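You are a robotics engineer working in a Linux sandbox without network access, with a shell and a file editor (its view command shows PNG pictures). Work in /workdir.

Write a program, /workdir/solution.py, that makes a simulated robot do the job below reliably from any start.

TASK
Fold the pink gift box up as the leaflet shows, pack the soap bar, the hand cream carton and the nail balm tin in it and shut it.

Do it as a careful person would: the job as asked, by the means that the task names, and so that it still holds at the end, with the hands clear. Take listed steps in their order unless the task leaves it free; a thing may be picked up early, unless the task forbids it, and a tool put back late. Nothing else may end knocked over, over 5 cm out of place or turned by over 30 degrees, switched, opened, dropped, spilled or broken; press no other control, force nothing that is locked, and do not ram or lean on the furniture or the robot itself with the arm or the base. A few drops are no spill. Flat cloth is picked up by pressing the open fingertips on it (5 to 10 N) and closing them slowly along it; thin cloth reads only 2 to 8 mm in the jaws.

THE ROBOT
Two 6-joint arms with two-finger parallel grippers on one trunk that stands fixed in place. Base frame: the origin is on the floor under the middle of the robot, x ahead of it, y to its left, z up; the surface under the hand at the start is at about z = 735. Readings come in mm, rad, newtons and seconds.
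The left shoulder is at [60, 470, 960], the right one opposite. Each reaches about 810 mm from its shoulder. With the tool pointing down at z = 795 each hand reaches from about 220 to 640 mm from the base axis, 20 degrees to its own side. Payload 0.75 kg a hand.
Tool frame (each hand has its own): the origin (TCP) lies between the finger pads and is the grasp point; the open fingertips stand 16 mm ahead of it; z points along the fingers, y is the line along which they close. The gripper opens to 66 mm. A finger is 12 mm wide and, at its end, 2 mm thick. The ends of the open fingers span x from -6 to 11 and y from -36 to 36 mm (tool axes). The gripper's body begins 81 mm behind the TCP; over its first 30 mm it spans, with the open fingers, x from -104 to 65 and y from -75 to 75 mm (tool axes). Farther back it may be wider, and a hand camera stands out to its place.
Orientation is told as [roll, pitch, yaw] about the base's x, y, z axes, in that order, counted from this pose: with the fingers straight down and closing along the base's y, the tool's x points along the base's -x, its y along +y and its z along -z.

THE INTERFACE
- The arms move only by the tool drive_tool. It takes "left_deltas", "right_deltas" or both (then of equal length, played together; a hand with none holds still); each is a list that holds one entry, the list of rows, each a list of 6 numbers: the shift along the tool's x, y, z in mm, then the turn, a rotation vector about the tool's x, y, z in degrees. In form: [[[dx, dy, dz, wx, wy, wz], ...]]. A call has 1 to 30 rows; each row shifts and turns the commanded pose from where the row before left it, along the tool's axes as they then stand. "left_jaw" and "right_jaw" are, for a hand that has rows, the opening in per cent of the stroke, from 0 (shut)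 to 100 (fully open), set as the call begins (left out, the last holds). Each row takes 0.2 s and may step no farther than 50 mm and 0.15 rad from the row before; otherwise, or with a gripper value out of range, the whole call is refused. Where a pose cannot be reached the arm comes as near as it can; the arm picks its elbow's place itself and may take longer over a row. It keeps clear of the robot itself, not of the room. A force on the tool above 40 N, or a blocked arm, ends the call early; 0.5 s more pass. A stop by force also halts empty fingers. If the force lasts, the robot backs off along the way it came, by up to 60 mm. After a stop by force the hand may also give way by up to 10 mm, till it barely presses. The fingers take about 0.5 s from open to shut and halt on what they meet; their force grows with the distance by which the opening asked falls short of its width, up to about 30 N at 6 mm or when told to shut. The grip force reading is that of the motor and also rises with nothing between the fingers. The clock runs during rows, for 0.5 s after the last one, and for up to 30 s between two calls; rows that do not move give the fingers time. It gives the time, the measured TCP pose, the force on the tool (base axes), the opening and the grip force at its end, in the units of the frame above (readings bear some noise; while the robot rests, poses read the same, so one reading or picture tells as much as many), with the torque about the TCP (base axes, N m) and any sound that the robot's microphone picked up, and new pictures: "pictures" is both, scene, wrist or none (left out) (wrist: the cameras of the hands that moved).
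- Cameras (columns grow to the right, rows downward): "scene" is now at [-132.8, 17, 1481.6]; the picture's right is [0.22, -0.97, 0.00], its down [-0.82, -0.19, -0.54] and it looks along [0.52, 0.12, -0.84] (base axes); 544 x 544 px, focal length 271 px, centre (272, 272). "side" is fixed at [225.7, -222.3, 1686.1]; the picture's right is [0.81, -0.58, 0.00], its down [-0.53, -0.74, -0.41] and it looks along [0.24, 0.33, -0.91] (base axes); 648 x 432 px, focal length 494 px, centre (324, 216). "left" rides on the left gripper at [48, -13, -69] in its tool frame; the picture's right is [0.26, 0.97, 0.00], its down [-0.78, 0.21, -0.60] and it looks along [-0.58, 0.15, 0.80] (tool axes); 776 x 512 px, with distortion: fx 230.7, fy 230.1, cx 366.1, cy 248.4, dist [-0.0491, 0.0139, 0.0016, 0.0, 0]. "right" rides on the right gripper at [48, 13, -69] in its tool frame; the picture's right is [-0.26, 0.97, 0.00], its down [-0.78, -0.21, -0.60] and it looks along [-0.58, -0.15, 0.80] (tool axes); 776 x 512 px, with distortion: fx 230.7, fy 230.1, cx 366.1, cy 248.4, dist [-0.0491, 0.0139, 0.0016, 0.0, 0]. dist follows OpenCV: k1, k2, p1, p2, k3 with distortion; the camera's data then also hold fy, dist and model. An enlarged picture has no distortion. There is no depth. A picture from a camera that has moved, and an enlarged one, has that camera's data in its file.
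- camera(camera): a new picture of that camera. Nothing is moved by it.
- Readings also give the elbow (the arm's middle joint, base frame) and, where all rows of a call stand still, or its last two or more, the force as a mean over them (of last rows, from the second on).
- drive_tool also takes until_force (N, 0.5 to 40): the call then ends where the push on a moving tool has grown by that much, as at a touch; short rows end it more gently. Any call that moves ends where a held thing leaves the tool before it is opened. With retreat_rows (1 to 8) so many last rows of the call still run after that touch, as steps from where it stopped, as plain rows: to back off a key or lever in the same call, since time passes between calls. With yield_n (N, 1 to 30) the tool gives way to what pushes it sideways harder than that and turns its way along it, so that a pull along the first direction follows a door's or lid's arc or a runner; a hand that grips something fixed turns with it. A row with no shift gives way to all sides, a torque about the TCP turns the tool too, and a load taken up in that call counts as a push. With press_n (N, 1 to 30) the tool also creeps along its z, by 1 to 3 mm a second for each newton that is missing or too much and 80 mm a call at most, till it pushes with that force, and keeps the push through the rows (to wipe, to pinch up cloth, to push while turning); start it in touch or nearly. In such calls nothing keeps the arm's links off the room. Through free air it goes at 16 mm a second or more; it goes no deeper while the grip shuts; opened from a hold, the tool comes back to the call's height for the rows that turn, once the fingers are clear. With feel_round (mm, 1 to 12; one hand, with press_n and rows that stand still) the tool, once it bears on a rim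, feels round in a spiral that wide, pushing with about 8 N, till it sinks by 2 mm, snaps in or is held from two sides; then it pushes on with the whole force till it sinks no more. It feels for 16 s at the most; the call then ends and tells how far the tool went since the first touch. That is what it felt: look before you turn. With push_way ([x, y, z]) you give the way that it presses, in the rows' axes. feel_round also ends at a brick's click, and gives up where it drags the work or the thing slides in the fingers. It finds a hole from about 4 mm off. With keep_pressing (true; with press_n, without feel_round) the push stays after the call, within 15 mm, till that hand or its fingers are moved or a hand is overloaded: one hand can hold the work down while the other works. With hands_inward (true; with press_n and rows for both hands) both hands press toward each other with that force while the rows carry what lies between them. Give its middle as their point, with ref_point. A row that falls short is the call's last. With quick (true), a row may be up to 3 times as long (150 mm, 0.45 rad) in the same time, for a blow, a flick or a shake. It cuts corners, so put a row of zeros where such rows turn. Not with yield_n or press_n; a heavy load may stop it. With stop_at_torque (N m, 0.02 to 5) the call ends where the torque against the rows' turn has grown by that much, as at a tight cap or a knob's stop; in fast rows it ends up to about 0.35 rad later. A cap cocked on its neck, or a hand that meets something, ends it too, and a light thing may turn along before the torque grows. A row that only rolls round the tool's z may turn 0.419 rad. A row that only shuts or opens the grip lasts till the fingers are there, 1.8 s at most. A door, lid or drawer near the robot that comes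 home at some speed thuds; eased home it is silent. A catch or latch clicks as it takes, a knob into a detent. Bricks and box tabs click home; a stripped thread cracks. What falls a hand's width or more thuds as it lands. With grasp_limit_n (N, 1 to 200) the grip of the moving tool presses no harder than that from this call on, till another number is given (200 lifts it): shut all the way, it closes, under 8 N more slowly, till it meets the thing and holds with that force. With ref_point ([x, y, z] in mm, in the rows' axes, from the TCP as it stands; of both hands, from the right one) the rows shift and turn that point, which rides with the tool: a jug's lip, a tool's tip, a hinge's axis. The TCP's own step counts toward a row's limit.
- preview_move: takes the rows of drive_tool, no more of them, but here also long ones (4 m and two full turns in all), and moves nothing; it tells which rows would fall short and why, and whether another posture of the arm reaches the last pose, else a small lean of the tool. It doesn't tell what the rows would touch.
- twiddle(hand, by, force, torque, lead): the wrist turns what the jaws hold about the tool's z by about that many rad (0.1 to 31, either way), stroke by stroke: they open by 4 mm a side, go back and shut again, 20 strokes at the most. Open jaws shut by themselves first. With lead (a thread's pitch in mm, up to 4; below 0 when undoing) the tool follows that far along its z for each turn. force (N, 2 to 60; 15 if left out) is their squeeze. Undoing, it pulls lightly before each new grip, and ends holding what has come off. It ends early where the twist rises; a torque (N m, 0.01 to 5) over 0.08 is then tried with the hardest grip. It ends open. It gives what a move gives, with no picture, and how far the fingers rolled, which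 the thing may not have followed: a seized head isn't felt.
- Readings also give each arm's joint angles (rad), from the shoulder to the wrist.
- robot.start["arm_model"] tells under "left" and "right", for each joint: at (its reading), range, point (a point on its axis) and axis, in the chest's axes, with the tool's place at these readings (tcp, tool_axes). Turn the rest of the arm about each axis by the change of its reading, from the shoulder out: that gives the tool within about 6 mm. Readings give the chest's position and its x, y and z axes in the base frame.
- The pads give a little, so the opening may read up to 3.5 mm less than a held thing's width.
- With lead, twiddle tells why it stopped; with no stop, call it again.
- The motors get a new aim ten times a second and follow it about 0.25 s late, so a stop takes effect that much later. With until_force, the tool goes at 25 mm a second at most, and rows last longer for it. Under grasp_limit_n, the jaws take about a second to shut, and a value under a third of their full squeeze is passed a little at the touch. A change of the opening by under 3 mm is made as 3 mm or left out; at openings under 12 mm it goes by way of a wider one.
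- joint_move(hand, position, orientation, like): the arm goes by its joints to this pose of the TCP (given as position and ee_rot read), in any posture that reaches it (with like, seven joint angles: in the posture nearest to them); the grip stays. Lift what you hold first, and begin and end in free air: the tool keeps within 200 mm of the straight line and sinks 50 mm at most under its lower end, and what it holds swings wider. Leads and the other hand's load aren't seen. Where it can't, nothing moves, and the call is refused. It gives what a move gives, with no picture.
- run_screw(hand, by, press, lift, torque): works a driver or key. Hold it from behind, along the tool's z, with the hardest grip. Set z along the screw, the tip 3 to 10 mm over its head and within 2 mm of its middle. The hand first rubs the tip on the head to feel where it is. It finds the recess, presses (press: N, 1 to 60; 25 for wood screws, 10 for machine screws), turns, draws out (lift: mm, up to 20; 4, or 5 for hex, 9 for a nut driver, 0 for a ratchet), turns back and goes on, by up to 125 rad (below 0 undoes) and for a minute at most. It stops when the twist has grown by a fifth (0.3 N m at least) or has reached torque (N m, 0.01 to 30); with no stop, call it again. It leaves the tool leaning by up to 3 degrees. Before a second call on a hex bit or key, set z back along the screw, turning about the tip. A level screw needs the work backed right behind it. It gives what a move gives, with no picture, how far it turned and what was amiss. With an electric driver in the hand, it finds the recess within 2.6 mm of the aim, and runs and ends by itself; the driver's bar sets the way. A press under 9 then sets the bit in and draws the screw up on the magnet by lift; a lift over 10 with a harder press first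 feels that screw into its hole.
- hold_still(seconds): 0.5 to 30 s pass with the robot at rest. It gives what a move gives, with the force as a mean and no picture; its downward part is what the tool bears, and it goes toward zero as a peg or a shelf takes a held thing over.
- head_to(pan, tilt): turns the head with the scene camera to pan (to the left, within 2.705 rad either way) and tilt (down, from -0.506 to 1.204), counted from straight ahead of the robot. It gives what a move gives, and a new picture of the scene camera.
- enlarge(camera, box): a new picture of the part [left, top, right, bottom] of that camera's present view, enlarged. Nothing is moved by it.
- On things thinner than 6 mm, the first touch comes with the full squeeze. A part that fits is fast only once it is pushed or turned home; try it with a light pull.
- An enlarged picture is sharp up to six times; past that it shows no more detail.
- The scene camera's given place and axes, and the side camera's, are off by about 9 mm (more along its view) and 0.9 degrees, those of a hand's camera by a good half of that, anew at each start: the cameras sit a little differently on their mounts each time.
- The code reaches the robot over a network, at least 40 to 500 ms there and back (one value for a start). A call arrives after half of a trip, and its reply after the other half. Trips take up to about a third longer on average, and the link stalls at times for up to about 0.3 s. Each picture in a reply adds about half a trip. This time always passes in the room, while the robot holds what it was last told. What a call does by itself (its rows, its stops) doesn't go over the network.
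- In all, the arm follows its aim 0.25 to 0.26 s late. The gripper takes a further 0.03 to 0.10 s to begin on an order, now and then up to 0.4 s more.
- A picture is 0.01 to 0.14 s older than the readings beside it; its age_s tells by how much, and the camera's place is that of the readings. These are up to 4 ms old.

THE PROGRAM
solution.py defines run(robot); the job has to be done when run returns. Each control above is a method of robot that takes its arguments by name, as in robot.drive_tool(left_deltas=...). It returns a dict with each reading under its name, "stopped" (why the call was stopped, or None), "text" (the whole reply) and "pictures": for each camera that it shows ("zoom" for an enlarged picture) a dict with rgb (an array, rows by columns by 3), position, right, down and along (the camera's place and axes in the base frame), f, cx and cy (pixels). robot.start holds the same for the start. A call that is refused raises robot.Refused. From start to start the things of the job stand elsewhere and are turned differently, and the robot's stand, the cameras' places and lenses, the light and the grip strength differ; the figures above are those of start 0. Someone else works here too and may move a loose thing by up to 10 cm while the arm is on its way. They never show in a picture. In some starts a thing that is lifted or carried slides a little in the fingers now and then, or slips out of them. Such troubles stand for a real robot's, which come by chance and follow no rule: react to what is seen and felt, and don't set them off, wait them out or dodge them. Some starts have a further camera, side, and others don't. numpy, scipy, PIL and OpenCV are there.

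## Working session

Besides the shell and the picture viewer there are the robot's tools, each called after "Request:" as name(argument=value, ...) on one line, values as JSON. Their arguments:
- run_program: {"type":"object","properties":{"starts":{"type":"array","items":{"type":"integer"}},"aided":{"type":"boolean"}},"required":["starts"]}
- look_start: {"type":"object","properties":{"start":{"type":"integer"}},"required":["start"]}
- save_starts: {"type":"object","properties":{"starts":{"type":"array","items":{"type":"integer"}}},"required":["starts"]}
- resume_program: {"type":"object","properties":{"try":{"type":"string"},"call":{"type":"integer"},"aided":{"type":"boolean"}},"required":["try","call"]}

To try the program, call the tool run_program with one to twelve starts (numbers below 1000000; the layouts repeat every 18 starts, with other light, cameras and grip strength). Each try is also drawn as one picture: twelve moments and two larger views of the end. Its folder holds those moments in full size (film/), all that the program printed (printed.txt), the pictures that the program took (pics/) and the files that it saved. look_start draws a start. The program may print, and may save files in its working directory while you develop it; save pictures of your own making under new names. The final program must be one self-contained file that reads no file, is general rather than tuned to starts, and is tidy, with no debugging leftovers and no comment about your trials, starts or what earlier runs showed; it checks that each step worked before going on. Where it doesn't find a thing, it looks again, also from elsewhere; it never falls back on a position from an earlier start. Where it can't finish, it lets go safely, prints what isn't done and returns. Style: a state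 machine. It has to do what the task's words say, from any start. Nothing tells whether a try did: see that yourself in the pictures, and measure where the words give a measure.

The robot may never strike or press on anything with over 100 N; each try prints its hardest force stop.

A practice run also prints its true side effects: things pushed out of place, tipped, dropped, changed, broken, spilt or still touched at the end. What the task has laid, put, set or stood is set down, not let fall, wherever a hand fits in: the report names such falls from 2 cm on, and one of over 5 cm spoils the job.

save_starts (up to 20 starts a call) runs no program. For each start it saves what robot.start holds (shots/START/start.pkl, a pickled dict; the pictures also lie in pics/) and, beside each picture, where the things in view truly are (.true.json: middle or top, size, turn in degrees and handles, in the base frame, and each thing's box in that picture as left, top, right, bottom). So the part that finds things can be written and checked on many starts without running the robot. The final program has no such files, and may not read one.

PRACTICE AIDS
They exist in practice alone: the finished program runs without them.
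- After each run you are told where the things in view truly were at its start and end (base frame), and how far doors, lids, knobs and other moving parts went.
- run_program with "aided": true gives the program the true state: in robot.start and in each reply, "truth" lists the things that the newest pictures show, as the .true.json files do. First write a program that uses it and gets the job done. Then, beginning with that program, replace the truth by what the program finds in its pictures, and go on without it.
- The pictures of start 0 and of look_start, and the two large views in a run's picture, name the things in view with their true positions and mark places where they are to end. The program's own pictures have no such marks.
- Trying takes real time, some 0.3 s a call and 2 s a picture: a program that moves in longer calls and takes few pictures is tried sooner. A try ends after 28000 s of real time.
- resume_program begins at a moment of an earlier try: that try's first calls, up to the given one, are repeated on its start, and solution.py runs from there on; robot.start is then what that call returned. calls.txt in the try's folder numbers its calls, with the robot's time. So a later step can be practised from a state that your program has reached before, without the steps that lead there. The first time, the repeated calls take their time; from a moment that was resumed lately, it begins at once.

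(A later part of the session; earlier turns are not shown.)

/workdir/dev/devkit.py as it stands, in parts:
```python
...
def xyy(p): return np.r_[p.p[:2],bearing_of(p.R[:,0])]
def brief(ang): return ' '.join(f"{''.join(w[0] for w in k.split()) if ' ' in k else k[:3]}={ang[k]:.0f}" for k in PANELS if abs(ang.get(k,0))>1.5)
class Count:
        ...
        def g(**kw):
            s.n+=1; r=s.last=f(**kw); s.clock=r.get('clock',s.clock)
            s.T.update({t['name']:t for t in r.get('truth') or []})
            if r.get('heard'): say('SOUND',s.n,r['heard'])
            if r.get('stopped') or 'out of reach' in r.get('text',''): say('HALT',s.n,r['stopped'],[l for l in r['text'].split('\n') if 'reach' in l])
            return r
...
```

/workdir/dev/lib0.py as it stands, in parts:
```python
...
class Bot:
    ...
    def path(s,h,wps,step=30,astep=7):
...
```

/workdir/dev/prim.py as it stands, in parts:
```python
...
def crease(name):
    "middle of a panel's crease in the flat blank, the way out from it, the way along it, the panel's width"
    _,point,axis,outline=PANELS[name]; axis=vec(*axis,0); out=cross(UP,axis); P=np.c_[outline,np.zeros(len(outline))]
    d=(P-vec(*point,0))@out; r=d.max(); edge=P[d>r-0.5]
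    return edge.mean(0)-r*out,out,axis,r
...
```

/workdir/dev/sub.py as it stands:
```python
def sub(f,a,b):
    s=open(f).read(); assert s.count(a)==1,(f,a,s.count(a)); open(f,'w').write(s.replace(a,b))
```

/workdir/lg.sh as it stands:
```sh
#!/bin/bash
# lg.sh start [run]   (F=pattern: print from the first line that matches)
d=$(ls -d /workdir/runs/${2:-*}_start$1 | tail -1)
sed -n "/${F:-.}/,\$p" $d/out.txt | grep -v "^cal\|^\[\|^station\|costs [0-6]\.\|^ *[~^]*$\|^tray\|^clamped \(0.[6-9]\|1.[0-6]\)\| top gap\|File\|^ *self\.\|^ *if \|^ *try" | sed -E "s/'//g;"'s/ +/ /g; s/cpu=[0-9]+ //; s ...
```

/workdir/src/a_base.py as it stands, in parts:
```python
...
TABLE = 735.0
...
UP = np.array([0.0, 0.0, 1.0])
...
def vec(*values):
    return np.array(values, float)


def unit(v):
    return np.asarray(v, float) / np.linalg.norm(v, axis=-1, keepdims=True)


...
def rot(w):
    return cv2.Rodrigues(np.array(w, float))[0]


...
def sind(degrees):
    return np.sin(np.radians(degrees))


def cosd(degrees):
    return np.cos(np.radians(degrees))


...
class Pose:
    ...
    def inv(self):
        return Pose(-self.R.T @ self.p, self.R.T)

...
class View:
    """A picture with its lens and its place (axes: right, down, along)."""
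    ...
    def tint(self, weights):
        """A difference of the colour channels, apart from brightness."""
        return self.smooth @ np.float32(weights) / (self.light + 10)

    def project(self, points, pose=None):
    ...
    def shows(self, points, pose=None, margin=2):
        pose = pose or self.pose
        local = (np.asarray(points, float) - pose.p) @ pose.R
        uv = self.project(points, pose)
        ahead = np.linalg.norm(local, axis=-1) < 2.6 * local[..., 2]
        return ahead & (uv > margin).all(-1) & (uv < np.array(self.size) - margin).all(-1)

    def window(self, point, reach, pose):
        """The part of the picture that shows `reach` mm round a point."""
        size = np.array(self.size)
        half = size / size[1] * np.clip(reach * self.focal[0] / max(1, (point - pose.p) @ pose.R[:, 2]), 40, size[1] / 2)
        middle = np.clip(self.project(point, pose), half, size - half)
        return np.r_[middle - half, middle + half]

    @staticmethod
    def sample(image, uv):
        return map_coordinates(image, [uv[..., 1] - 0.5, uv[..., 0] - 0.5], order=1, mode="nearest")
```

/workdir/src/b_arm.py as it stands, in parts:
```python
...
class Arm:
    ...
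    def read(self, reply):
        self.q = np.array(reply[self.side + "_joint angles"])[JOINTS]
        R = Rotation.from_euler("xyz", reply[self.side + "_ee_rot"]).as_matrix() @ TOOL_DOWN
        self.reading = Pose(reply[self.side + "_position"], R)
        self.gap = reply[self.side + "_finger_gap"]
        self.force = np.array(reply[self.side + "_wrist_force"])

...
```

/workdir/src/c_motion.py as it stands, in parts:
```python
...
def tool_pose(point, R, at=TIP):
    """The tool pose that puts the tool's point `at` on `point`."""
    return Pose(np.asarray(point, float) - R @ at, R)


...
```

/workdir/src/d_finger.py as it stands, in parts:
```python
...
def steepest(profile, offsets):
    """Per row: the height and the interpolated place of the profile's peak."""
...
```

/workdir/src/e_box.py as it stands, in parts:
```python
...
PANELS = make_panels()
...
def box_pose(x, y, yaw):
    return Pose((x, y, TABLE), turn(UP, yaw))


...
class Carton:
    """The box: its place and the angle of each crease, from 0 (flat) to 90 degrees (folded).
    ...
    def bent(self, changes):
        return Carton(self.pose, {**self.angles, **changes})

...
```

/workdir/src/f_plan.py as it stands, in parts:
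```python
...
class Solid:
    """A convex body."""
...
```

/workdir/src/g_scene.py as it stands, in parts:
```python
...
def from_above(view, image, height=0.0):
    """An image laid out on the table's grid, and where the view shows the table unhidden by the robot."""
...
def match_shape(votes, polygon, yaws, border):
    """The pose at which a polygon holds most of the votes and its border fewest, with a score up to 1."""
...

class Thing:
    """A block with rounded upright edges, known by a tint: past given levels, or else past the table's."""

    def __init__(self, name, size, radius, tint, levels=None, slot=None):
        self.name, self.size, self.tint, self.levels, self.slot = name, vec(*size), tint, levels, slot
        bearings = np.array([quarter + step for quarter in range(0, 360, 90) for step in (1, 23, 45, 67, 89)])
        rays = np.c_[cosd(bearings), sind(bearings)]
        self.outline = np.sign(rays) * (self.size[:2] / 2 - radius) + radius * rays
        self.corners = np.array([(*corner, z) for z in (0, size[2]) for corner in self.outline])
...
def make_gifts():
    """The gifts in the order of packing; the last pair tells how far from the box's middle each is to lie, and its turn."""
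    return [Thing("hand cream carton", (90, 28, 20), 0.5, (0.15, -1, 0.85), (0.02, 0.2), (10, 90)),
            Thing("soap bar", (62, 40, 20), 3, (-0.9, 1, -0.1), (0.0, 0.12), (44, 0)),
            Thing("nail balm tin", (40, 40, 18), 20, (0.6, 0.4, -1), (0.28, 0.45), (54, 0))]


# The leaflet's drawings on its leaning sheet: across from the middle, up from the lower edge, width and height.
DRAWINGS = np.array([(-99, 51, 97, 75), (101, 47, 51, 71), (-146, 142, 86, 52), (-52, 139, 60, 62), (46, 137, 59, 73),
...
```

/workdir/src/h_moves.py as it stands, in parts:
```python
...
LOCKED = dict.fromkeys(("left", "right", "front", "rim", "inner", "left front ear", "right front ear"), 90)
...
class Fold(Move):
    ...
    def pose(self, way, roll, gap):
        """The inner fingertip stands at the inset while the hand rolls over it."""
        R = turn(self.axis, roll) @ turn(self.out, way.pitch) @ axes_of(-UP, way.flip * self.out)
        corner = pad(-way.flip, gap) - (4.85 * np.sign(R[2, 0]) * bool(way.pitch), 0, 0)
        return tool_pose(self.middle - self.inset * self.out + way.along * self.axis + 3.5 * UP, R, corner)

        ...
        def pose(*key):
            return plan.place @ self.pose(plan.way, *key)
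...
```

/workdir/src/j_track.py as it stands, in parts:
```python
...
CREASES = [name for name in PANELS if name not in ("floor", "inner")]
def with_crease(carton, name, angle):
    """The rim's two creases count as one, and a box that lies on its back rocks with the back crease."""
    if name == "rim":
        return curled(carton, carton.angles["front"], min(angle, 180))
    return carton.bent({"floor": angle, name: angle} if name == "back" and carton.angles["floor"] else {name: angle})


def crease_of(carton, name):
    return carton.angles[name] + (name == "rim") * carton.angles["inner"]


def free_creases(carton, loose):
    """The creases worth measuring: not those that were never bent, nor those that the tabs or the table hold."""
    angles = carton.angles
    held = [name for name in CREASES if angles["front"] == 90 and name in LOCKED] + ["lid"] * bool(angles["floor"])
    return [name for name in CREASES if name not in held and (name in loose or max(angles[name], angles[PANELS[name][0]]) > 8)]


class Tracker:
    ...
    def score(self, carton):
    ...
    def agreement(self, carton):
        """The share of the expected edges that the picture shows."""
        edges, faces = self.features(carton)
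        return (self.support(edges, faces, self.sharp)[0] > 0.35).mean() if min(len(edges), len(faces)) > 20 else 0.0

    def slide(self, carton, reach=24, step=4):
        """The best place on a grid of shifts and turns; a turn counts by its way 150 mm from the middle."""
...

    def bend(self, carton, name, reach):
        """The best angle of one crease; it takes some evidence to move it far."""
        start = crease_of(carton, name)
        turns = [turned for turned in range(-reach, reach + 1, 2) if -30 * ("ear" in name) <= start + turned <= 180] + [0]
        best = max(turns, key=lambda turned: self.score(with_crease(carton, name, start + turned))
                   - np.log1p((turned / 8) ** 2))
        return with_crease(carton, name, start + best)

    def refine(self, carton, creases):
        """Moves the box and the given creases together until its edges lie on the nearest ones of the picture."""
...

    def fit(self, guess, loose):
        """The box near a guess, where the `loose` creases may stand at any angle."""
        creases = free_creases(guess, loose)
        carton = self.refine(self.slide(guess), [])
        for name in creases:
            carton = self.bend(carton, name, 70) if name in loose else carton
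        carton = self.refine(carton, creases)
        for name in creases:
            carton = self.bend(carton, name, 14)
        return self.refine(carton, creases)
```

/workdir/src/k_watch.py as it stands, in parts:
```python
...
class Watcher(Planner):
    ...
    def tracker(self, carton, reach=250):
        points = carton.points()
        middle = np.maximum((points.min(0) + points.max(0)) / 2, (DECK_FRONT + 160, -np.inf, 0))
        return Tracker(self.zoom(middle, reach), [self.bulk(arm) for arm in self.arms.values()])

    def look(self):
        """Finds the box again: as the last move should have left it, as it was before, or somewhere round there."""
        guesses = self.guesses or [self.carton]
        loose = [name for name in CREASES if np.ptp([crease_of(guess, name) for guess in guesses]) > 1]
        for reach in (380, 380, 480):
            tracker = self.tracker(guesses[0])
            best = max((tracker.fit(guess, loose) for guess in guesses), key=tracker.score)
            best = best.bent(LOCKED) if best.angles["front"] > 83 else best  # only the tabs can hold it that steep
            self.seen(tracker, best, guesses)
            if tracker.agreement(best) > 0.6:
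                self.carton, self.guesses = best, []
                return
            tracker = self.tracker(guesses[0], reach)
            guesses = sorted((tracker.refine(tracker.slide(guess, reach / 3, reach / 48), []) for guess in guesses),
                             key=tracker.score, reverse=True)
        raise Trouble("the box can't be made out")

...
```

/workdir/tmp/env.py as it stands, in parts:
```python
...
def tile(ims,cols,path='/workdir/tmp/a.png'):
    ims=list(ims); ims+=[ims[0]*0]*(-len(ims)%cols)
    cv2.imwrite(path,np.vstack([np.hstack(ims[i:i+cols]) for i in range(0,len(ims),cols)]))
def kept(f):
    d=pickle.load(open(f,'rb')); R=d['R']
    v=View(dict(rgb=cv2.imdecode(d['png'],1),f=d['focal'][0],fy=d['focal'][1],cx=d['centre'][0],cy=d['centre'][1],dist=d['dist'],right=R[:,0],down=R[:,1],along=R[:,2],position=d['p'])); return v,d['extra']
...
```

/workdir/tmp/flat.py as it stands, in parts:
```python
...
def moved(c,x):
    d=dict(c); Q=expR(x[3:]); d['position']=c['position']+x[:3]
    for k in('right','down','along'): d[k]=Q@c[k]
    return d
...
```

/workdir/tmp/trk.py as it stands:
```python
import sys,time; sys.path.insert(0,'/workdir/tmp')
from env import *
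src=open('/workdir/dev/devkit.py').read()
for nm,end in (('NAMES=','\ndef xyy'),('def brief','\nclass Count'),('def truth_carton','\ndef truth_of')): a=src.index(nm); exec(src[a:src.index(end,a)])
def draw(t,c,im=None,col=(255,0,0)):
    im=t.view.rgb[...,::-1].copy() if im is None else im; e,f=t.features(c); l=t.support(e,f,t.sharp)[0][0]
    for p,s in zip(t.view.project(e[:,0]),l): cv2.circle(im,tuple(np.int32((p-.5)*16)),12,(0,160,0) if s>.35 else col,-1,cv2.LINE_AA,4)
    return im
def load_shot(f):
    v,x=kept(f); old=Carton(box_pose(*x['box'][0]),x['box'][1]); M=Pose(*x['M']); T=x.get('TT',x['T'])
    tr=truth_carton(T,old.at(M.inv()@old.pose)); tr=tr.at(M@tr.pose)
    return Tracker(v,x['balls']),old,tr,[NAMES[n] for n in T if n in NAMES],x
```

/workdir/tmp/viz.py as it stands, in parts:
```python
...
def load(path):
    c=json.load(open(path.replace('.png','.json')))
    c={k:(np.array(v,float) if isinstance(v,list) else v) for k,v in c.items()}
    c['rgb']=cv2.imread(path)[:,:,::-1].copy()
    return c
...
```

```bash
cd /workdir && ls runs/048_start5/ck_* | sed 's/.*ck_//' | tr '\n' ' '; F="picks" ./lg.sh 5 048 | head -60; cat > tmp/g1.py <<'E'
import sys; sys.path.insert(0,'/workdir/tmp')
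from trk import *
d='/workdir/runs/048_start5/'
fs=sorted(glob.glob(d+'peer_*')+glob.glob(d+'hand_lifted*')+glob.glob(d+'hand_hover*')+glob.glob(d+'hand_left*'),key=lambda f:f[-8:])
tile([cv2.resize(kept(f)[0].rgb[...,::-1],(330,218),interpolation=cv2.INTER_AREA) for f in fs],4)
print(kept(fs[0])[0].size)
E
python3 tmp/g1.py
```

```text
wall_347.pkl wall_356.pkl wall_368.pkl fold_ears_173.pkl fold_ears_195.pkl fold_ears_216.pkl fold_ears_238.pkl fold_ears_260.pkl fold_front_wall_260.pkl fold_front_wall_269.pkl fold_front_wall_282.pkl fold_front_wall_309.pkl fold_front_wall_347.pkl fold_side_walls_116.pkl fold_side_walls_144.pkl fold_side_walls_173.pkl fold_side_walls_46.pkl fold_side_walls_87.pkl fold_wings_and_flap_368.pkl fold_wings_and_flap_399.pkl fold_wings_and_flap_409.pkl fold_wings_and_flap_438.pkl fold_wings_and_flap_447.pkl fold_wings_and_flap_478.pkl fold_wings_and_flap_496.pkl fold_wings_and_flap_526.pkl fold_wings_and_flap_557.pkl fold_wings_and_flap_581.pkl gifts_599.pkl gifts_625.pkl gifts_653.pkl gifts_680.pkl set_upright_581.pkl set_upright_590.pkl set_upright_599.pkl shut_lid_681.pkl shut_lid_690.pkl shut_lid_729.pkl picks [np.float640.0 right 0 inf]
 600 pack hand cream carton right 0.8 [10 2 10] [0 0.3]
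 gripped gap 27.2 F [0.3 -1.1 1.4] | [-0.1 -1.7 1] 0 bac=34 fla=65 rw=95 [hand [1.2 0.4 13.7] 0 0]
 lifted gap 27.2 F [0.2 -0.1 -2.3] | [-0.1 -1.7 1] 0 bac=34 fla=65 rw=95 [hand [2.7 1  13.7] 0 1]
 hover gap 27.2 F [4.3 -2.2 0.3] | [-0.5 -1.9 1] 0 bac=34 [hand [3.6 0.1 16.2] 0 17]
 seated gap 27.2 F [0.9 -1.5 6] | [-0.7 -2.9 1] 0 bac=34 [hand [3.8 -0.8 16] 0 0]
 left gap 36.4 F [-0.2 0.3 -2.2] | [-0.7 -2.9 1] 0 bac=34 
 -> [-0.5 -0.5 0.3] 0.72 | err [0.3 1.7 -0.1] lid=-5
 in box hand cream carton [15.3 4.1 -91] [737.0 757.0] 0
picks [np.float640.0 right 4 inf]
 626 pack soap bar right 2.2 [-44 2 10] [-0.4 0]
 in box hand cream carton [15.3 4.1 -91] [737.0 757.0] 0
 gripped gap 39.6 F [1.3 -2.8 2.2] | [0.1 -2.2 1] 0 bac=34 fla=65 lw=95 rw=95 [soap [5.9 1.6 10.3] 1 0]
 lifted gap 39.6 F [0.3 0.4 -1.5] | [0.1 -2.2 1] 0 bac=34 fla=65 lw=95 rw=95 [soap [5.1 0.5 9.9] 1 0]
 hover gap 39.6 F [0.5 -0 0.9] | [-0.1 -2.3 1] 0 bac=34 lw=95 [soap [6  -2.3 13.3] 2 21]
 seated gap 39.6 F [2.3 -2.2 2.7] | [-0.1 -2.3 1] 0 bac=34 [soap [5.7 -1.3 13.3] 0 7 hand [-51.5 2.9 -8.5] 89 0]
 left gap 47.6 F [-1.5 -0 -1.6] | [-0.1 -2.3 1] 0 bac=34 lw=95 
 -> [0.4 0.1 0.1] 0.74 | err [0.7 1.8 -0] lid=-5
 in box hand cream carton [14.9 4 -91.1] [737.0 757.0] 0
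 in box soap bar [-47.5 -0.9 -0.1] [737.0 757.0] 0
picks [np.float640.0 right 0 inf]
 654 pack nail balm tin right 0.2 [54 2 10] [-0.1 0]
 in box hand cream carton [14.9 4 -91.1] [737.0 757.0] 0
 in box soap bar [-47.5 -0.9 -0.1] [737.0 757.0] 0
 gripped gap 39.2 F [-0.3 -2.6 1.4] | [-0.3 -2.3 1] 0 bac=34 lw=95 rw=95 [nail [3.1 -1  13.9] 31 0]
 lifted gap 39.2 F [0.3 0 -3.3] | [-0.3 -2.3 1] 0 bac=34 fla=65 lw=95 rw=95 [nail [3.3 -1.1 13.4] 31 0]
 hover gap 39.2 F [1.9 -2.3 0.4] | [-0.3 -2.3 1] 0 bac=34 rw=95 [nail [3.6 1.3 15.7] 31 8]
 seated gap 38.8 F [-0.4 -1.1 3.6] | [-0.3 -2.3 1] 0 bac=34 rw=95 [hand [-37  -3.6 20.1] 90 0 nail [3.9 1.3 15.7] 33 1]
 left gap 48.0 F [-0.2 0.9 -1.4] | [-0.3 -2.3 1] 0 bac=34 rw=95
 -> [-0 0 0] 0.75 | err [0.5 1.9 0] lid=-5
 in box hand cream carton [14.9 4 -91.1] [737.0 757.0] 0
 in box soap bar [-47.5 -0.9 -0.1] [737.0 757.0] 0
 in box nail balm tin [56.1 -0.9 31.9] [737.0 755.0] 0
shut lid costs inf
 681 move box left 0.0 [-86 0 37] [0 0]
 -> [3.2 -1 -0.6] 0.84 bac=40 lid=-11 rw=97 | err [1.9 3.2 0.4] bac=6 lid=-10 fla=4 lbe=4
 690 shut lid left 0.8 [0 223 63] [0 -0.3]
 690 pin right 1.7 [75 -41 59] [-0.7 0]
 690 tuck flap in right 0.8 [0 -89 66] [0 0.3]
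 hover 583 0.84 [-0.1 1 0.5] err [0.6 1.3 0.4]
 upright gap 0.0 F [0.5 1.6 17.2] | [-0.8 -2.4 1] 0 bac=81 lid=5 fla=65 lw=95 rw=95
 ajar gap 0.0 F [-0.5 -1.2 16] | [-1.6 -3.1 1] 0 bac=90 lid=55 fla=65 lw=95 rw=99
 hover 224 0.75 [0.7 1.1 0.6] err [1.5 5.6 0.9]
 ready gap 60.0 F [0 0.4 -0.2] | [-0.9 -5.6 1] 0 bac=90 lid=56 fla=65 lw=95 rw=95
 in gap 60.0 F [0.2 -4.7 -2.4] | [-0.9 -5.6 1] 0 bac=90 lid=54 fla=106 lw=95 rw=95
 off gap 60.0 F [-1.7 3.2 -0.4] | [-0.9 -5.6 1] 0 bac=89 lid=74 fla=99 lw=95 rw=95
 -> [0.3 -1.2 0.5] 0.61 bac=10 lid=82 lw=116 | err [1.5 3.3 -0] bac=-40 lid=37 fla=5 lbe=5 lw=21
END 729 1723.4 123.4
(776, 513)
```

View /workdir/tmp/a.png

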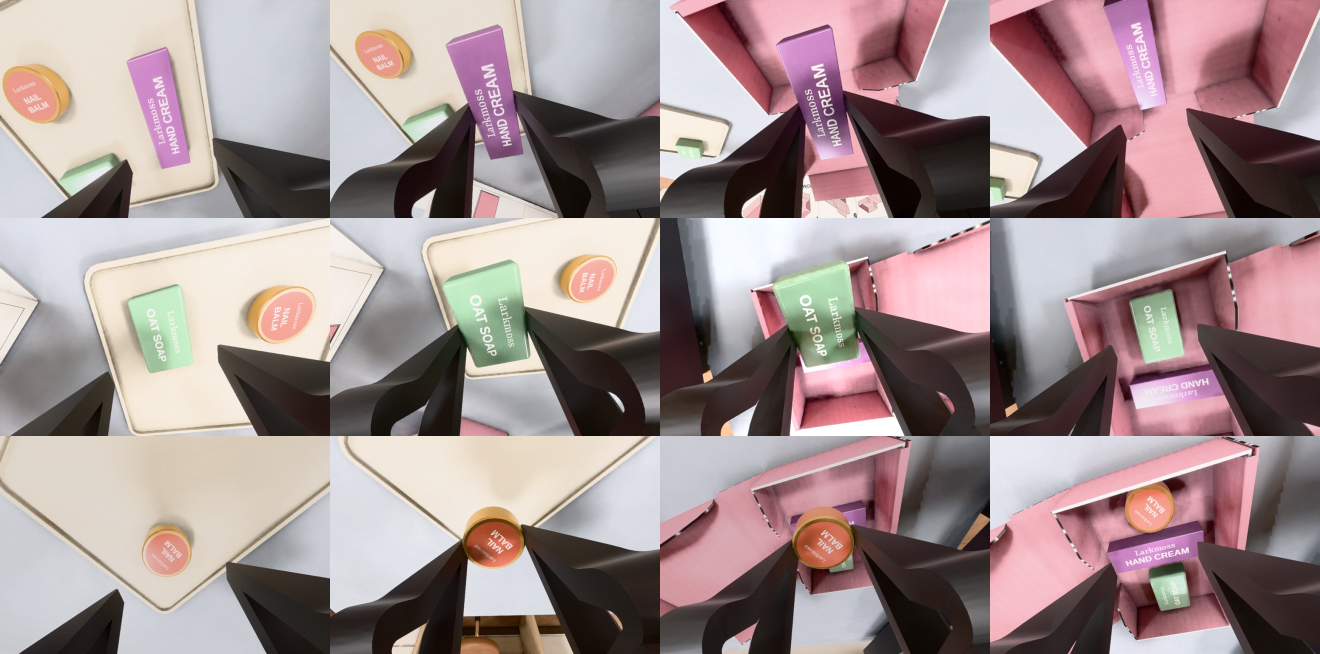

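```bash
cd /workdir && cat > tmp/t5.py <<'E'
import sys; sys.path.insert(0,'/workdir/tmp')
from trk import *
for f in sorted(glob.glob('/workdir/runs/048_start10/look_*'))[-5:]:
    t,old,tr,names,x=load_shot(f)
    if 'wing' not in x['what']: continue
    n=x['what'][9:]; b=Carton(box_pose(*x['best'][0]),x['best'][1])
    print(f[-8:],n,round(tr.angles[n]),round(b.angles[n]),np.round(np.array([t.score(b.bent({n:a})) for a in range(0,100,4)])-t.score(b)).astype(int))
ims=[draw(t,b),draw(t,tr)]
tile(ims,2)
E
python3 tmp/t5.py
```

```text
0502.pkl right wing 42 29 [-22 -21 -20 -18 -15 -12 -10   0   0   0   0  -1  -1  -2  -6 -10 -11 -11 -12 -12 -12 -13 -13 -13 -14]
0521.pkl right wing 50 26 [-23 -22 -20 -18 -14 -10  -9   0   0  -1  -1  -1  -1  -1  -3  -8 -11 -12 -12 -12 -13 -13 -13 -14 -15]
0540.pkl right wing 51 26 [-23 -22 -20 -17 -13 -10  -9   0   0  -1  -1  -1  -1  -1  -2  -7 -11 -12 -12 -12 -13 -13 -13 -13 -14]
0559.pkl right wing 53 25 [-22 -21 -19 -16 -11  -9  -9   0   0  -1  -1  -1   0   0  -1  -5  -9 -11 -11 -12 -12 -12 -12 -13 -14]
```

View /workdir/tmp/a.png

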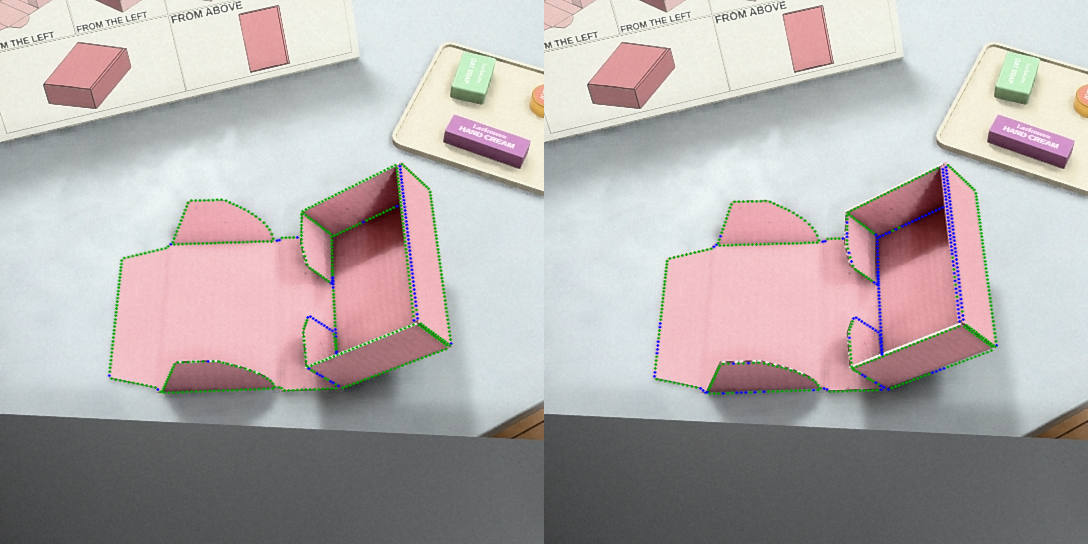

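```bash
cd /workdir && cat > tmp/ed.py <<'E'
import sys; sys.path.insert(0,'dev')
from sub import sub
f='src/j_track.py'
sub(f,'''def free_creases(carton, loose):
    """The creases worth measuring: not those that were never bent, nor those that the tabs or the table hold."""
    angles = carton.angles
    held = [name for name in CREASES if angles["front"] == 90 and name in LOCKED] + ["lid"] * bool(angles["floor"])
    return [name for name in CREASES if name not in held and (name in loose or max(angles[name], angles[PANELS[name][0]]) > 8)]
''','''class Belief:
    """What is known of the creases before looking. The first guess is the expected one; where guesses differ, a crease is loose."""

    def __init__(self, guesses):
        self.expected = guesses[0]
        self.loose = [name for name in CREASES if np.ptp([crease_of(guess, name) for guess in guesses]) > 1]

    def creases(self, carton):
        """The creases worth measuring: not those that were never bent, nor those that the tabs hold."""
        angles = carton.angles
        return [name for name in CREASES if not (angles["front"] == 90 and name in LOCKED)
                and (name in self.loose or angles[PANELS[name][0] if "ear" in name else name] > 8)]

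    def favour(self, carton):
        """A loose crease is likeliest as expected, and else rather low; the others have hardly moved."""
        total = 0.0
        for name in CREASES:
            angle = crease_of(carton, name)
            off = angle - crease_of(self.expected, name)
            total += 5 * np.exp(-(off / 12) ** 2) - angle / 25 if name in self.loose else -1.5 * np.log1p((off / 6) ** 2)
        return total
''')
sub(f,'''    def bend(self, carton, name, reach):
        """The best angle of one crease; it takes some evidence to move it far."""
        start = crease_of(carton, name)
        turns = [turned for turned in range(-reach, reach + 1, 2) if -30 * ("ear" in name) <= start + turned <= 180] + [0]
        best = max(turns, key=lambda turned: self.score(with_crease(carton, name, start + turned))
                   - np.log1p((turned / 8) ** 2))
        return with_crease(carton, name, start + best)
''','''    def best(self, cartons, belief):
        return max(cartons, key=lambda carton: self.score(carton) + belief.favour(carton))

    def bend(self, carton, name, reach, belief):
        """The box with the best angle of one crease."""
        angles = crease_of(carton, name) + np.arange(-reach, reach + 1, 2)
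        angles = [angle for angle in angles if -30 * ("ear" in name) <= angle <= 180] + [crease_of(belief.expected, name)]
        return self.best([with_crease(carton, name, angle) for angle in angles], belief)
''')
sub(f,'''    def fit(self, guess, loose):
        """The box near a guess, where the `loose` creases may stand at any angle."""
        creases = free_creases(guess, loose)
        carton = self.refine(self.slide(guess), [])
        for name in creases:
            carton = self.bend(carton, name, 70) if name in loose else carton
        carton = self.refine(carton, creases)
        for name in creases:
            carton = self.bend(carton, name, 14)
        return self.refine(carton, creases)
''','''    def fit(self, guess, belief):
        """The box near a guess, though its loose creases may stand at any angle."""
        creases = belief.creases(guess)
        carton = self.refine(self.slide(guess), [])
        for name in creases:
            carton = self.bend(carton, name, 70, belief) if name in belief.loose else carton
        carton = self.refine(carton, creases)
        for name in creases:
            carton = self.bend(carton, name, 14, belief)
        return self.refine(carton, [])
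''')
f='src/k_watch.py'
sub(f,'''        loose = [name for name in CREASES if np.ptp([crease_of(guess, name) for guess in guesses]) > 1]
''','''        belief = Belief(guesses)
''')
sub(f,'max((tracker.fit(guess, loose) for guess in guesses), key=tracker.score)','tracker.best([tracker.fit(guess, belief) for guess in guesses], belief)')
E
python3 tmp/ed.py; cat > tmp/t6.py <<'E'
import sys; sys.path.insert(0,'/workdir/tmp')
from trk import *
from multiprocessing import Pool
def one(d):
    cur=None; out=[]
    for f in sorted(glob.glob(f'/workdir/runs/{d}/look_*')):
        t,old,tr,names,x=load_shot(f)
        G=[Carton(box_pose(*g[0]),g[1]) for g in x['guesses']]
        if cur:
            same={k:cur.angles[k] for k in PANELS if G[0].angles[k]==G[-1].angles[k]}
            G=[g.bent(same) for g in G]
        if 'shut' in x['what'] and len(G)==2: G+=[G[1].bent({'back':52,'lid':a}) for a in (5,30,50)]
        B=Belief(G); t0=time.process_time()
        b=t.best([t.fit(g,B) for g in G],B); b=b.bent(LOCKED) if b.angles['front']>83 else b; cur=b
        e=xyy(tr.pose.inv()@b.pose); da=brief({k:dd for k in names if abs(dd:=b.angles[k]-tr.angles[k])>4})
        if np.abs(e).max()>1.5 or da: out.append(f"{f[-8:-4]} {x['what'][-14:]} {t.agreement(b):.2f} {e} {da}")
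    return '\n'.join([d]+out)
if __name__=='__main__':
    for r in Pool(2).map(one,sys.argv[1:]): print(r)
E
time OMP_NUM_THREADS=1 python3 tmp/t6.py 048_start5 048_start10
```

```text
048_start5
0309 ont wall's top 0.81 [ 0.1 -1.3 -0.8] lfe=4
0368  the back wall 0.86 [ 0.   0.3 -0.2] lbe=-4
0399  the left wing 0.79 [-0.2  0.3 -0.3] lbe=-6
0447 move the box 0.91 [ 0.5  0.3 -0.2] lbe=-5
0478 the right wing 0.87 [ 1.   0.5 -0.1] lbe=-5
0496 the right wing 0.87 [1.  0.5 0.2] lbe=-6
0526 the right wing 0.87 [1.1 0.8 0. ] lbe=-5
0557 fold the flap 0.82 [ 0.8  0.6 -0.1] lbe=-6
0581 fold the flap 0.83 [1.4 0.2 0. ] lbe=-6
0590 move the box 0.76 [ 0.1  1.5 -0.1] lbe=-9
0599 he box upright 0.73 [ 0.2  1.6 -0.1] 
0625 d cream carton 0.72 [ 0.4  1.7 -0.1] 
0653 k the soap bar 0.74 [ 0.7  1.7 -0.1] 
0680  nail balm tin 0.76 [ 0.5  1.8 -0. ] 
0690 move the box 0.80 [1.9 2.3 0.1] 
0729 shut the lid 0.79 [1.3 3.  0. ] 
048_start10
0149 fold the left 0.86 [-2.5 -0.2  0.8] 
0179 fold the left 0.96 [-5.2 -0.7  2.1] 
0238 move the box 0.87 [2.1 1.1 0.3] 
0260 right back ear 0.84 [ 1.6  0.8 -0. ] 
0385  the back wall 0.91 [ -1.1 -29.5  -1.2] 
0394 move the box 0.81 [ 0.3  2.4 -0.2] 
0425  the left wing 0.78 [ 0.3  3.  -0.2] 
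0454  the left wing 0.81 [ 0.2  1.8 -0.1] 
0502 the right wing 0.85 [1.4 2.5 0.1] 
0521 the right wing 0.85 [ 1.7  1.7 -0.1] rw=-5
0540 the right wing 0.85 [ 1.4  1.6 -0. ] rw=-6
0559 the right wing 0.86 [1.6 1.3 0.1] rw=-6
real	0m55.906s
user	1m31.781s
sys	0m0.199s
```

```bash
cd /workdir && cat > tmp/g2.py <<'E'
import sys; sys.path.insert(0,'/workdir/tmp')
from trk import *
d='/workdir/runs/048_start5/'
fs=[sorted(glob.glob(d+'hand_left*'))[0],sorted(glob.glob(d+'hand_left*'))[2],sorted(glob.glob(d+'hand_lifted*'))[2],sorted(glob.glob(d+'peer*'))[0],d+'look_0680.pkl']
ims=[]
for g in [None]+make_gifts():
    for f in fs:
        v=kept(f)[0]
        im=v.rgb[...,::-1] if g is None else cv2.applyColorMap(np.uint8(np.clip((v.tint(g.tint)+0.2)*255,0,255)),cv2.COLORMAP_JET)
        if 'look' in f: im=im[150:382,100:450]
        ims.append(cv2.resize(im,(260,172),interpolation=cv2.INTER_AREA))
tile(ims,5)
E
python3 tmp/g2.py; ls runs/*/things_* | wc -l;  ls runs/*/peer_* | wc -l; ls shots | wc -l
```

```text
15
3
18
```

View /workdir/tmp/a.png

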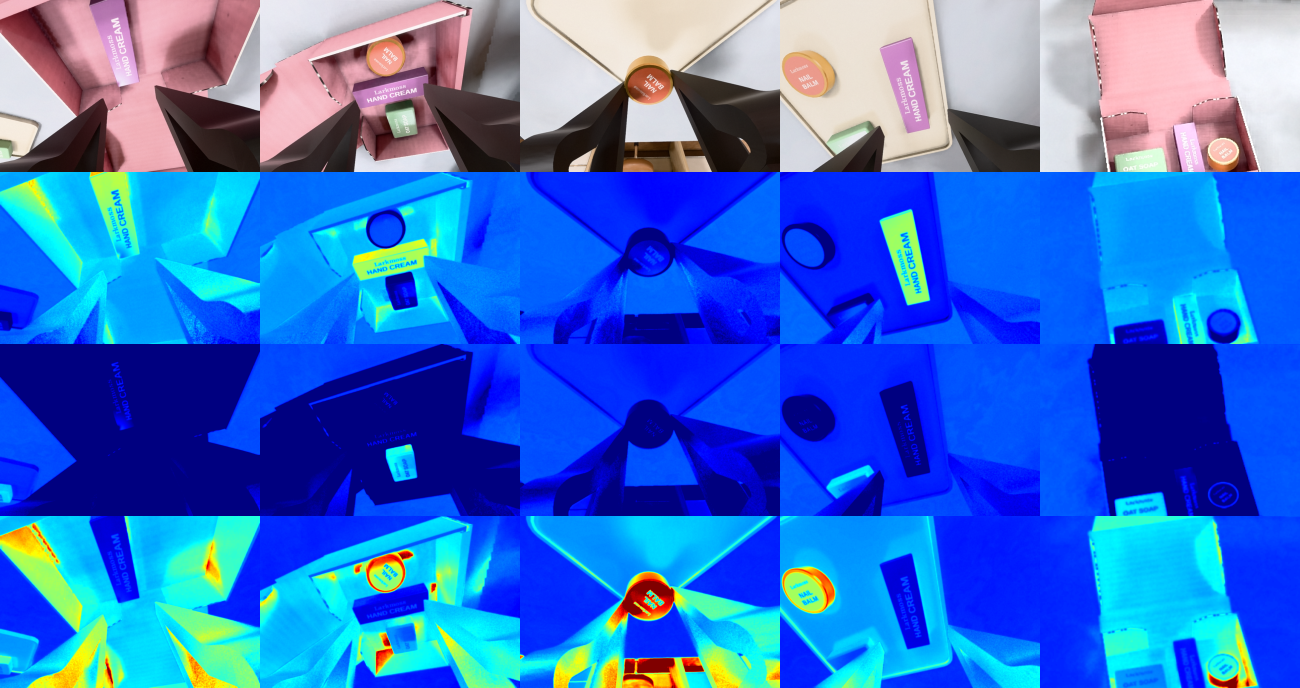

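```bash
cd /workdir && cat > tmp/ed.py <<'E'
import sys; sys.path.insert(0,'dev')
from sub import sub
f='src/g_scene.py'
s=open(f).read()
a,b=s.index('class Thing:'),s.index("# The leaflet's drawings")
s=s[:a]+'''# How freely a fit may shift a thing along its own x, y and z, and turn it about them (by the way at 30 mm).
LYING, LYING_NEAR, HELD = vec(20, 20, 0, 0, 0, 20), vec(20, 20, 0.6, 0, 0, 20), vec(20, 1, 1, 0, 1.5, 0.5)


class Thing:
    """A block with rounded upright edges, known by its tints. Each has a low and a high level, counted from the table's."""

    def __init__(self, name, size, radius, tints):
        self.name, self.tints = name, tints
        self.shape(size, radius)
        self.pose, self.seen = None, False

    def shape(self, size, radius):
        self.size, self.round = vec(*size), 2 * radius == size[0]
        bearings = np.array([quarter + step for quarter in range(0, 360, 90) for step in (1, 23, 45, 67, 89)])
        rays = np.c_[cosd(bearings), sind(bearings)]
        self.outline = np.sign(rays) * (self.size[:2] / 2 - radius) + radius * rays
        self.corners = np.array([(*corner, z) for z in (0, size[2]) for corner in self.outline])

    def solid(self):
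        return Solid(self.pose(self.corners))

    def shade(self, view, distance):
        """The picture as +1 where it has all of this thing's tints, lettering filled in, and -1 elsewhere."""
        shades = [2 * (view.tint(weights) - view.cast @ weights - low) / (high - low) - 1 for weights, low, high in self.tints]
        letters = np.ones((2 * int(3 * view.focal[0] / distance) + 1,) * 2)
        return cv2.morphologyEx(np.float32(np.clip(np.min(shades, 0), -1, 1)), cv2.MORPH_CLOSE, letters)

    def search(self, view, allowed):
        """The likeliest pose on the table, and its score."""
        votes, seen = from_above(view, self.shade(view, view.pose.p[2] - TABLE), 2 + self.size[2] / 2)
        yaws = [0] if self.round else range(0, 180, 6)
        return match_shape(np.where(allowed, votes * seen, -1), self.outline, yaws, 12)

    def fit(self, view, start, freedom):
        """Moves a pose until the outline lies on the picture's edges; also gives the share of it that does."""
        distance = np.linalg.norm(start.p - view.pose.p)
        shade, scale = self.shade(view, distance), view.focal[0] / distance
        middle, x = self.size[2] / 2 * UP, np.zeros(6)

        def moved(x):
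            return start @ tool_pose(middle + (x * freedom)[:3], rot((x * freedom)[3:] / 30), middle)
        for reach in (10, 6, 3, 3):
            uv = view.project(moved(x)(self.corners))
            hull = ConvexHull(uv).vertices
            hull = np.r_[hull, hull[0]]
            sides = np.diff(uv[hull], axis=0)
            way = np.r_[0, np.cumsum(np.linalg.norm(sides, axis=1))]
            marks = (np.arange(80) + 0.5) / 80 * way[-1]
            points = np.stack([np.interp(marks, way, axis) for axis in self.corners[hull].T], 1)
            normals = unit(sides)[np.searchsorted(way, marks) - 1, ::-1] * (1, -1) * scale
            offsets = np.arange(-reach - 1.5, reach + 1.6, 0.5)
            uv = view.project(moved(x)(points))
            lines = uv[:, None] + offsets[:, None] * normals[:, None]
            falling = -5 * gaussian_filter1d(view.sample(shade, lines), 2, order=1)
            lit = view.sample(view.light, lines) > 60
            drop, shift = steepest(falling[:, 3:-3] * lit[:, 6:] * lit[:, :-6], offsets[3:-3])
            seen = (drop > 0.5) & view.shows(moved(x)(points))

            def misfit(x):
                across = ((view.project(moved(x)(points)) - uv) * normals).sum(1) / scale ** 2 - shift
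                return np.r_[across[seen], x]
            fit = least_squares(misfit, x, loss="soft_l1" if reach > 3 else "cauchy", f_scale=0.7)
            x = fit.x
        return moved(x), (np.abs(fit.fun[:-6]) < 2).sum() / len(points)


class Gift(Thing):
    """A thing to pack. Its slot tells how far from the box's middle it is to lie, and its turn; its seat is where it lies."""

    def __init__(self, name, size, radius, tints, slot):
        super().__init__(name, size, radius, tints)
        self.stances = [(size, radius), ((size[0], size[2], size[1]), min(radius, 3))]
        self.slot, self.seat = slot, None


def make_tray():
    return Thing("tray", (180, 200, 9), 10, [((0.15, 0.85, -1), 0.015, 0.075)])


def make_gifts():
    """The gifts in the order of packing."""
    return [Gift("hand cream carton", (90, 28, 20), 0.5, [((-0.2, -1, 1.2), -0.03, 0.15), ((0.5, -1, 0.5), 0.02, 0.16)], (10, 90)),
            Gift("soap bar", (62, 40, 20), 3, [((-0.7, 1, -0.3), -0.03, 0.11)], (41, 0)),
            Gift("nail balm tin", (40, 40, 18), 20, [((0.2, 1, -1.2), 0.08, 0.24), ((1, -0.3, -0.7), 0.3, 0.5)], (51, 0))]


'''+s[b:]
open(f,'w').write(s)
E
python3 tmp/ed.py; cat tmp/truth.py | head -30; cat > tmp/g3.py <<'E'
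import sys; sys.path.insert(0,'/workdir/tmp')
from trk import *
np.set_printoptions(precision=2)
for i in range(18):
    st=pickle.load(open(f'/workdir/shots/{i}/start.pkl','rb')); row=[]
    for c in('scene','left','right'):
        v=View(st['pictures'][c]); ch=v.smooth/(v.light[...,None]+10); m=(v.light>120)&(v.smooth.max(2)<250)&(np.ptp(ch,axis=2)<0.25)
        x=np.median(ch[m],0); row+=[np.round(100*(x-x.mean())).astype(int),int(np.median(v.light[m]))]
    print(i,*row)
E
python3 tmp/g3.py
```

```text
import json,glob,pickle,numpy as np
def truth(i):
    T={}
    for f in sorted(glob.glob(f'/workdir/shots/{i}/pics/*.true.json')):
        for t in json.load(open(f))['things']: T[t['name']]=t
    return T
def start(i): return pickle.load(open(f'/workdir/shots/{i}/start.pkl','rb'))
0 [ 4  2 -5] 153 [ 3 -1 -2] 229 [ 6  2 -8] 210
1 [ 5  1 -6] 221 [ 3  0 -3] 208 [ 4  0 -4] 219
2 [ 8  2 -9] 206 [ 8  0 -8] 213 [ 6  2 -8] 224
3 [ 6  2 -7] 206 [ 1  0 -1] 218 [ 6  0 -7] 212
4 [ 5  1 -6] 211 [ 1  0 -1] 222 [ 0  1 -1] 237
5 [0 0 0] 172 [-3 -1  4] 219 [-1 -1  2] 222
6 [ 6  1 -7] 167 [ 1  1 -2] 221 [ 6  1 -7] 210
7 [ 5  0 -5] 210 [-1  0  1] 184 [ 3 -1 -2] 233
8 [ 4  1 -5] 213 [ 4 -1 -3] 212 [ 6  0 -6] 215
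9 [ 6  2 -8] 213 [ 2  1 -3] 206 [ 3  0 -3] 232
10 [ 2  1 -3] 227 [-1  1  1] 208 [ 2  1 -3] 202
11 [ 5  1 -6] 171 [ 1  0 -1] 218 [ 6  1 -7] 226
12 [ 5  0 -5] 157 [ 0  1 -1] 229 [ 3  1 -4] 238
13 [ 4  1 -4] 220 [ 1  0 -1] 197 [ 3  1 -4] 220
14 [ 2  1 -3] 217 [ 2  0 -2] 177 [ 2  0 -2] 195
15 [ 5  1 -6] 222 [ 3  0 -3] 215 [ 3  1 -4] 232
16 [ 6  1 -7] 191 [ 6 -1 -5] 219 [ 4  1 -6] 213
17 [ 4  1 -6] 214 [ 3  1 -4] 227 [ 6  1 -7] 208
```

```bash
cd /workdir && cat > tmp/ed.py <<'E'
import sys; sys.path.insert(0,'dev')
from sub import sub
f='src/g_scene.py'
sub(f,'''        shades = [2 * (view.tint(weights) - view.cast @ weights - low) / (high - low) - 1 for weights, low, high in self.tints]''',
'''        shades = [2 * (self.tint(view, weights) - low) / (high - low) - 1 for weights, low, high in self.tints]''')
sub(f,'''    def shade(self, view, distance):''','''    @staticmethod
    def tint(view, weights):
        return view.tint(weights)

    def shade(self, view, distance):''')
sub(f,'Each has a low and a high level, counted from the table\'s.','Each has weights, a low and a high level.')
sub(f,'''def make_tray():
    return Thing("tray", (180, 200, 9), 10, [((0.15, 0.85, -1), 0.015, 0.075)])
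''','''class Tray(Thing):
    def __init__(self):
        super().__init__("tray", (180, 200, 9), 10, [((0.15, 0.85, -1), 0.015, 0.075)])

    @staticmethod
    def tint(view, weights):
        """The tray is so pale that its tint is counted from the table's."""
        return view.tint(weights) - np.median(view.tint(weights))
''')
E
python3 tmp/ed.py; sed -i 's/make_tray()/Tray()/' src/m_job.py tmp/env.py dev/*.py; cat > tmp/g3.py <<'E'
import sys; sys.path.insert(0,'/workdir/tmp')
from trk import *
d='/workdir/runs/048_start5/'
vs=[kept(f)[0] for f in [sorted(glob.glob(d+'hand_left*'))[0],sorted(glob.glob(d+'hand_left*'))[1],sorted(glob.glob(d+'hand_left*'))[2],sorted(glob.glob(d+'hand_hover*'))[2],sorted(glob.glob(d+'hand_hover*'))[1],d+'look_0680.pkl']]
vs+=[View(start(i)['pictures']['right']) for i in (0,2,6,8,12,17)]
ims=[]
for r in (0,6):
  for k in (0,1):
    for v in vs[r:r+6]:
        im=v.rgb[...,::-1] if not k else np.uint8(127*(1+np.dstack([g.shade(v,[150,300][r>0] if v.size[0]>600 else 900) for g in make_gifts()])))
        if v.size[0]<600: im=im[220:452,100:450]
        if r: im=im[:330,150:650]
        ims.append(cv2.resize(im,(230,152),interpolation=cv2.INTER_AREA))
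tile(ims,6)
E
python3 tmp/g3.py
```

```text
(no output)
```

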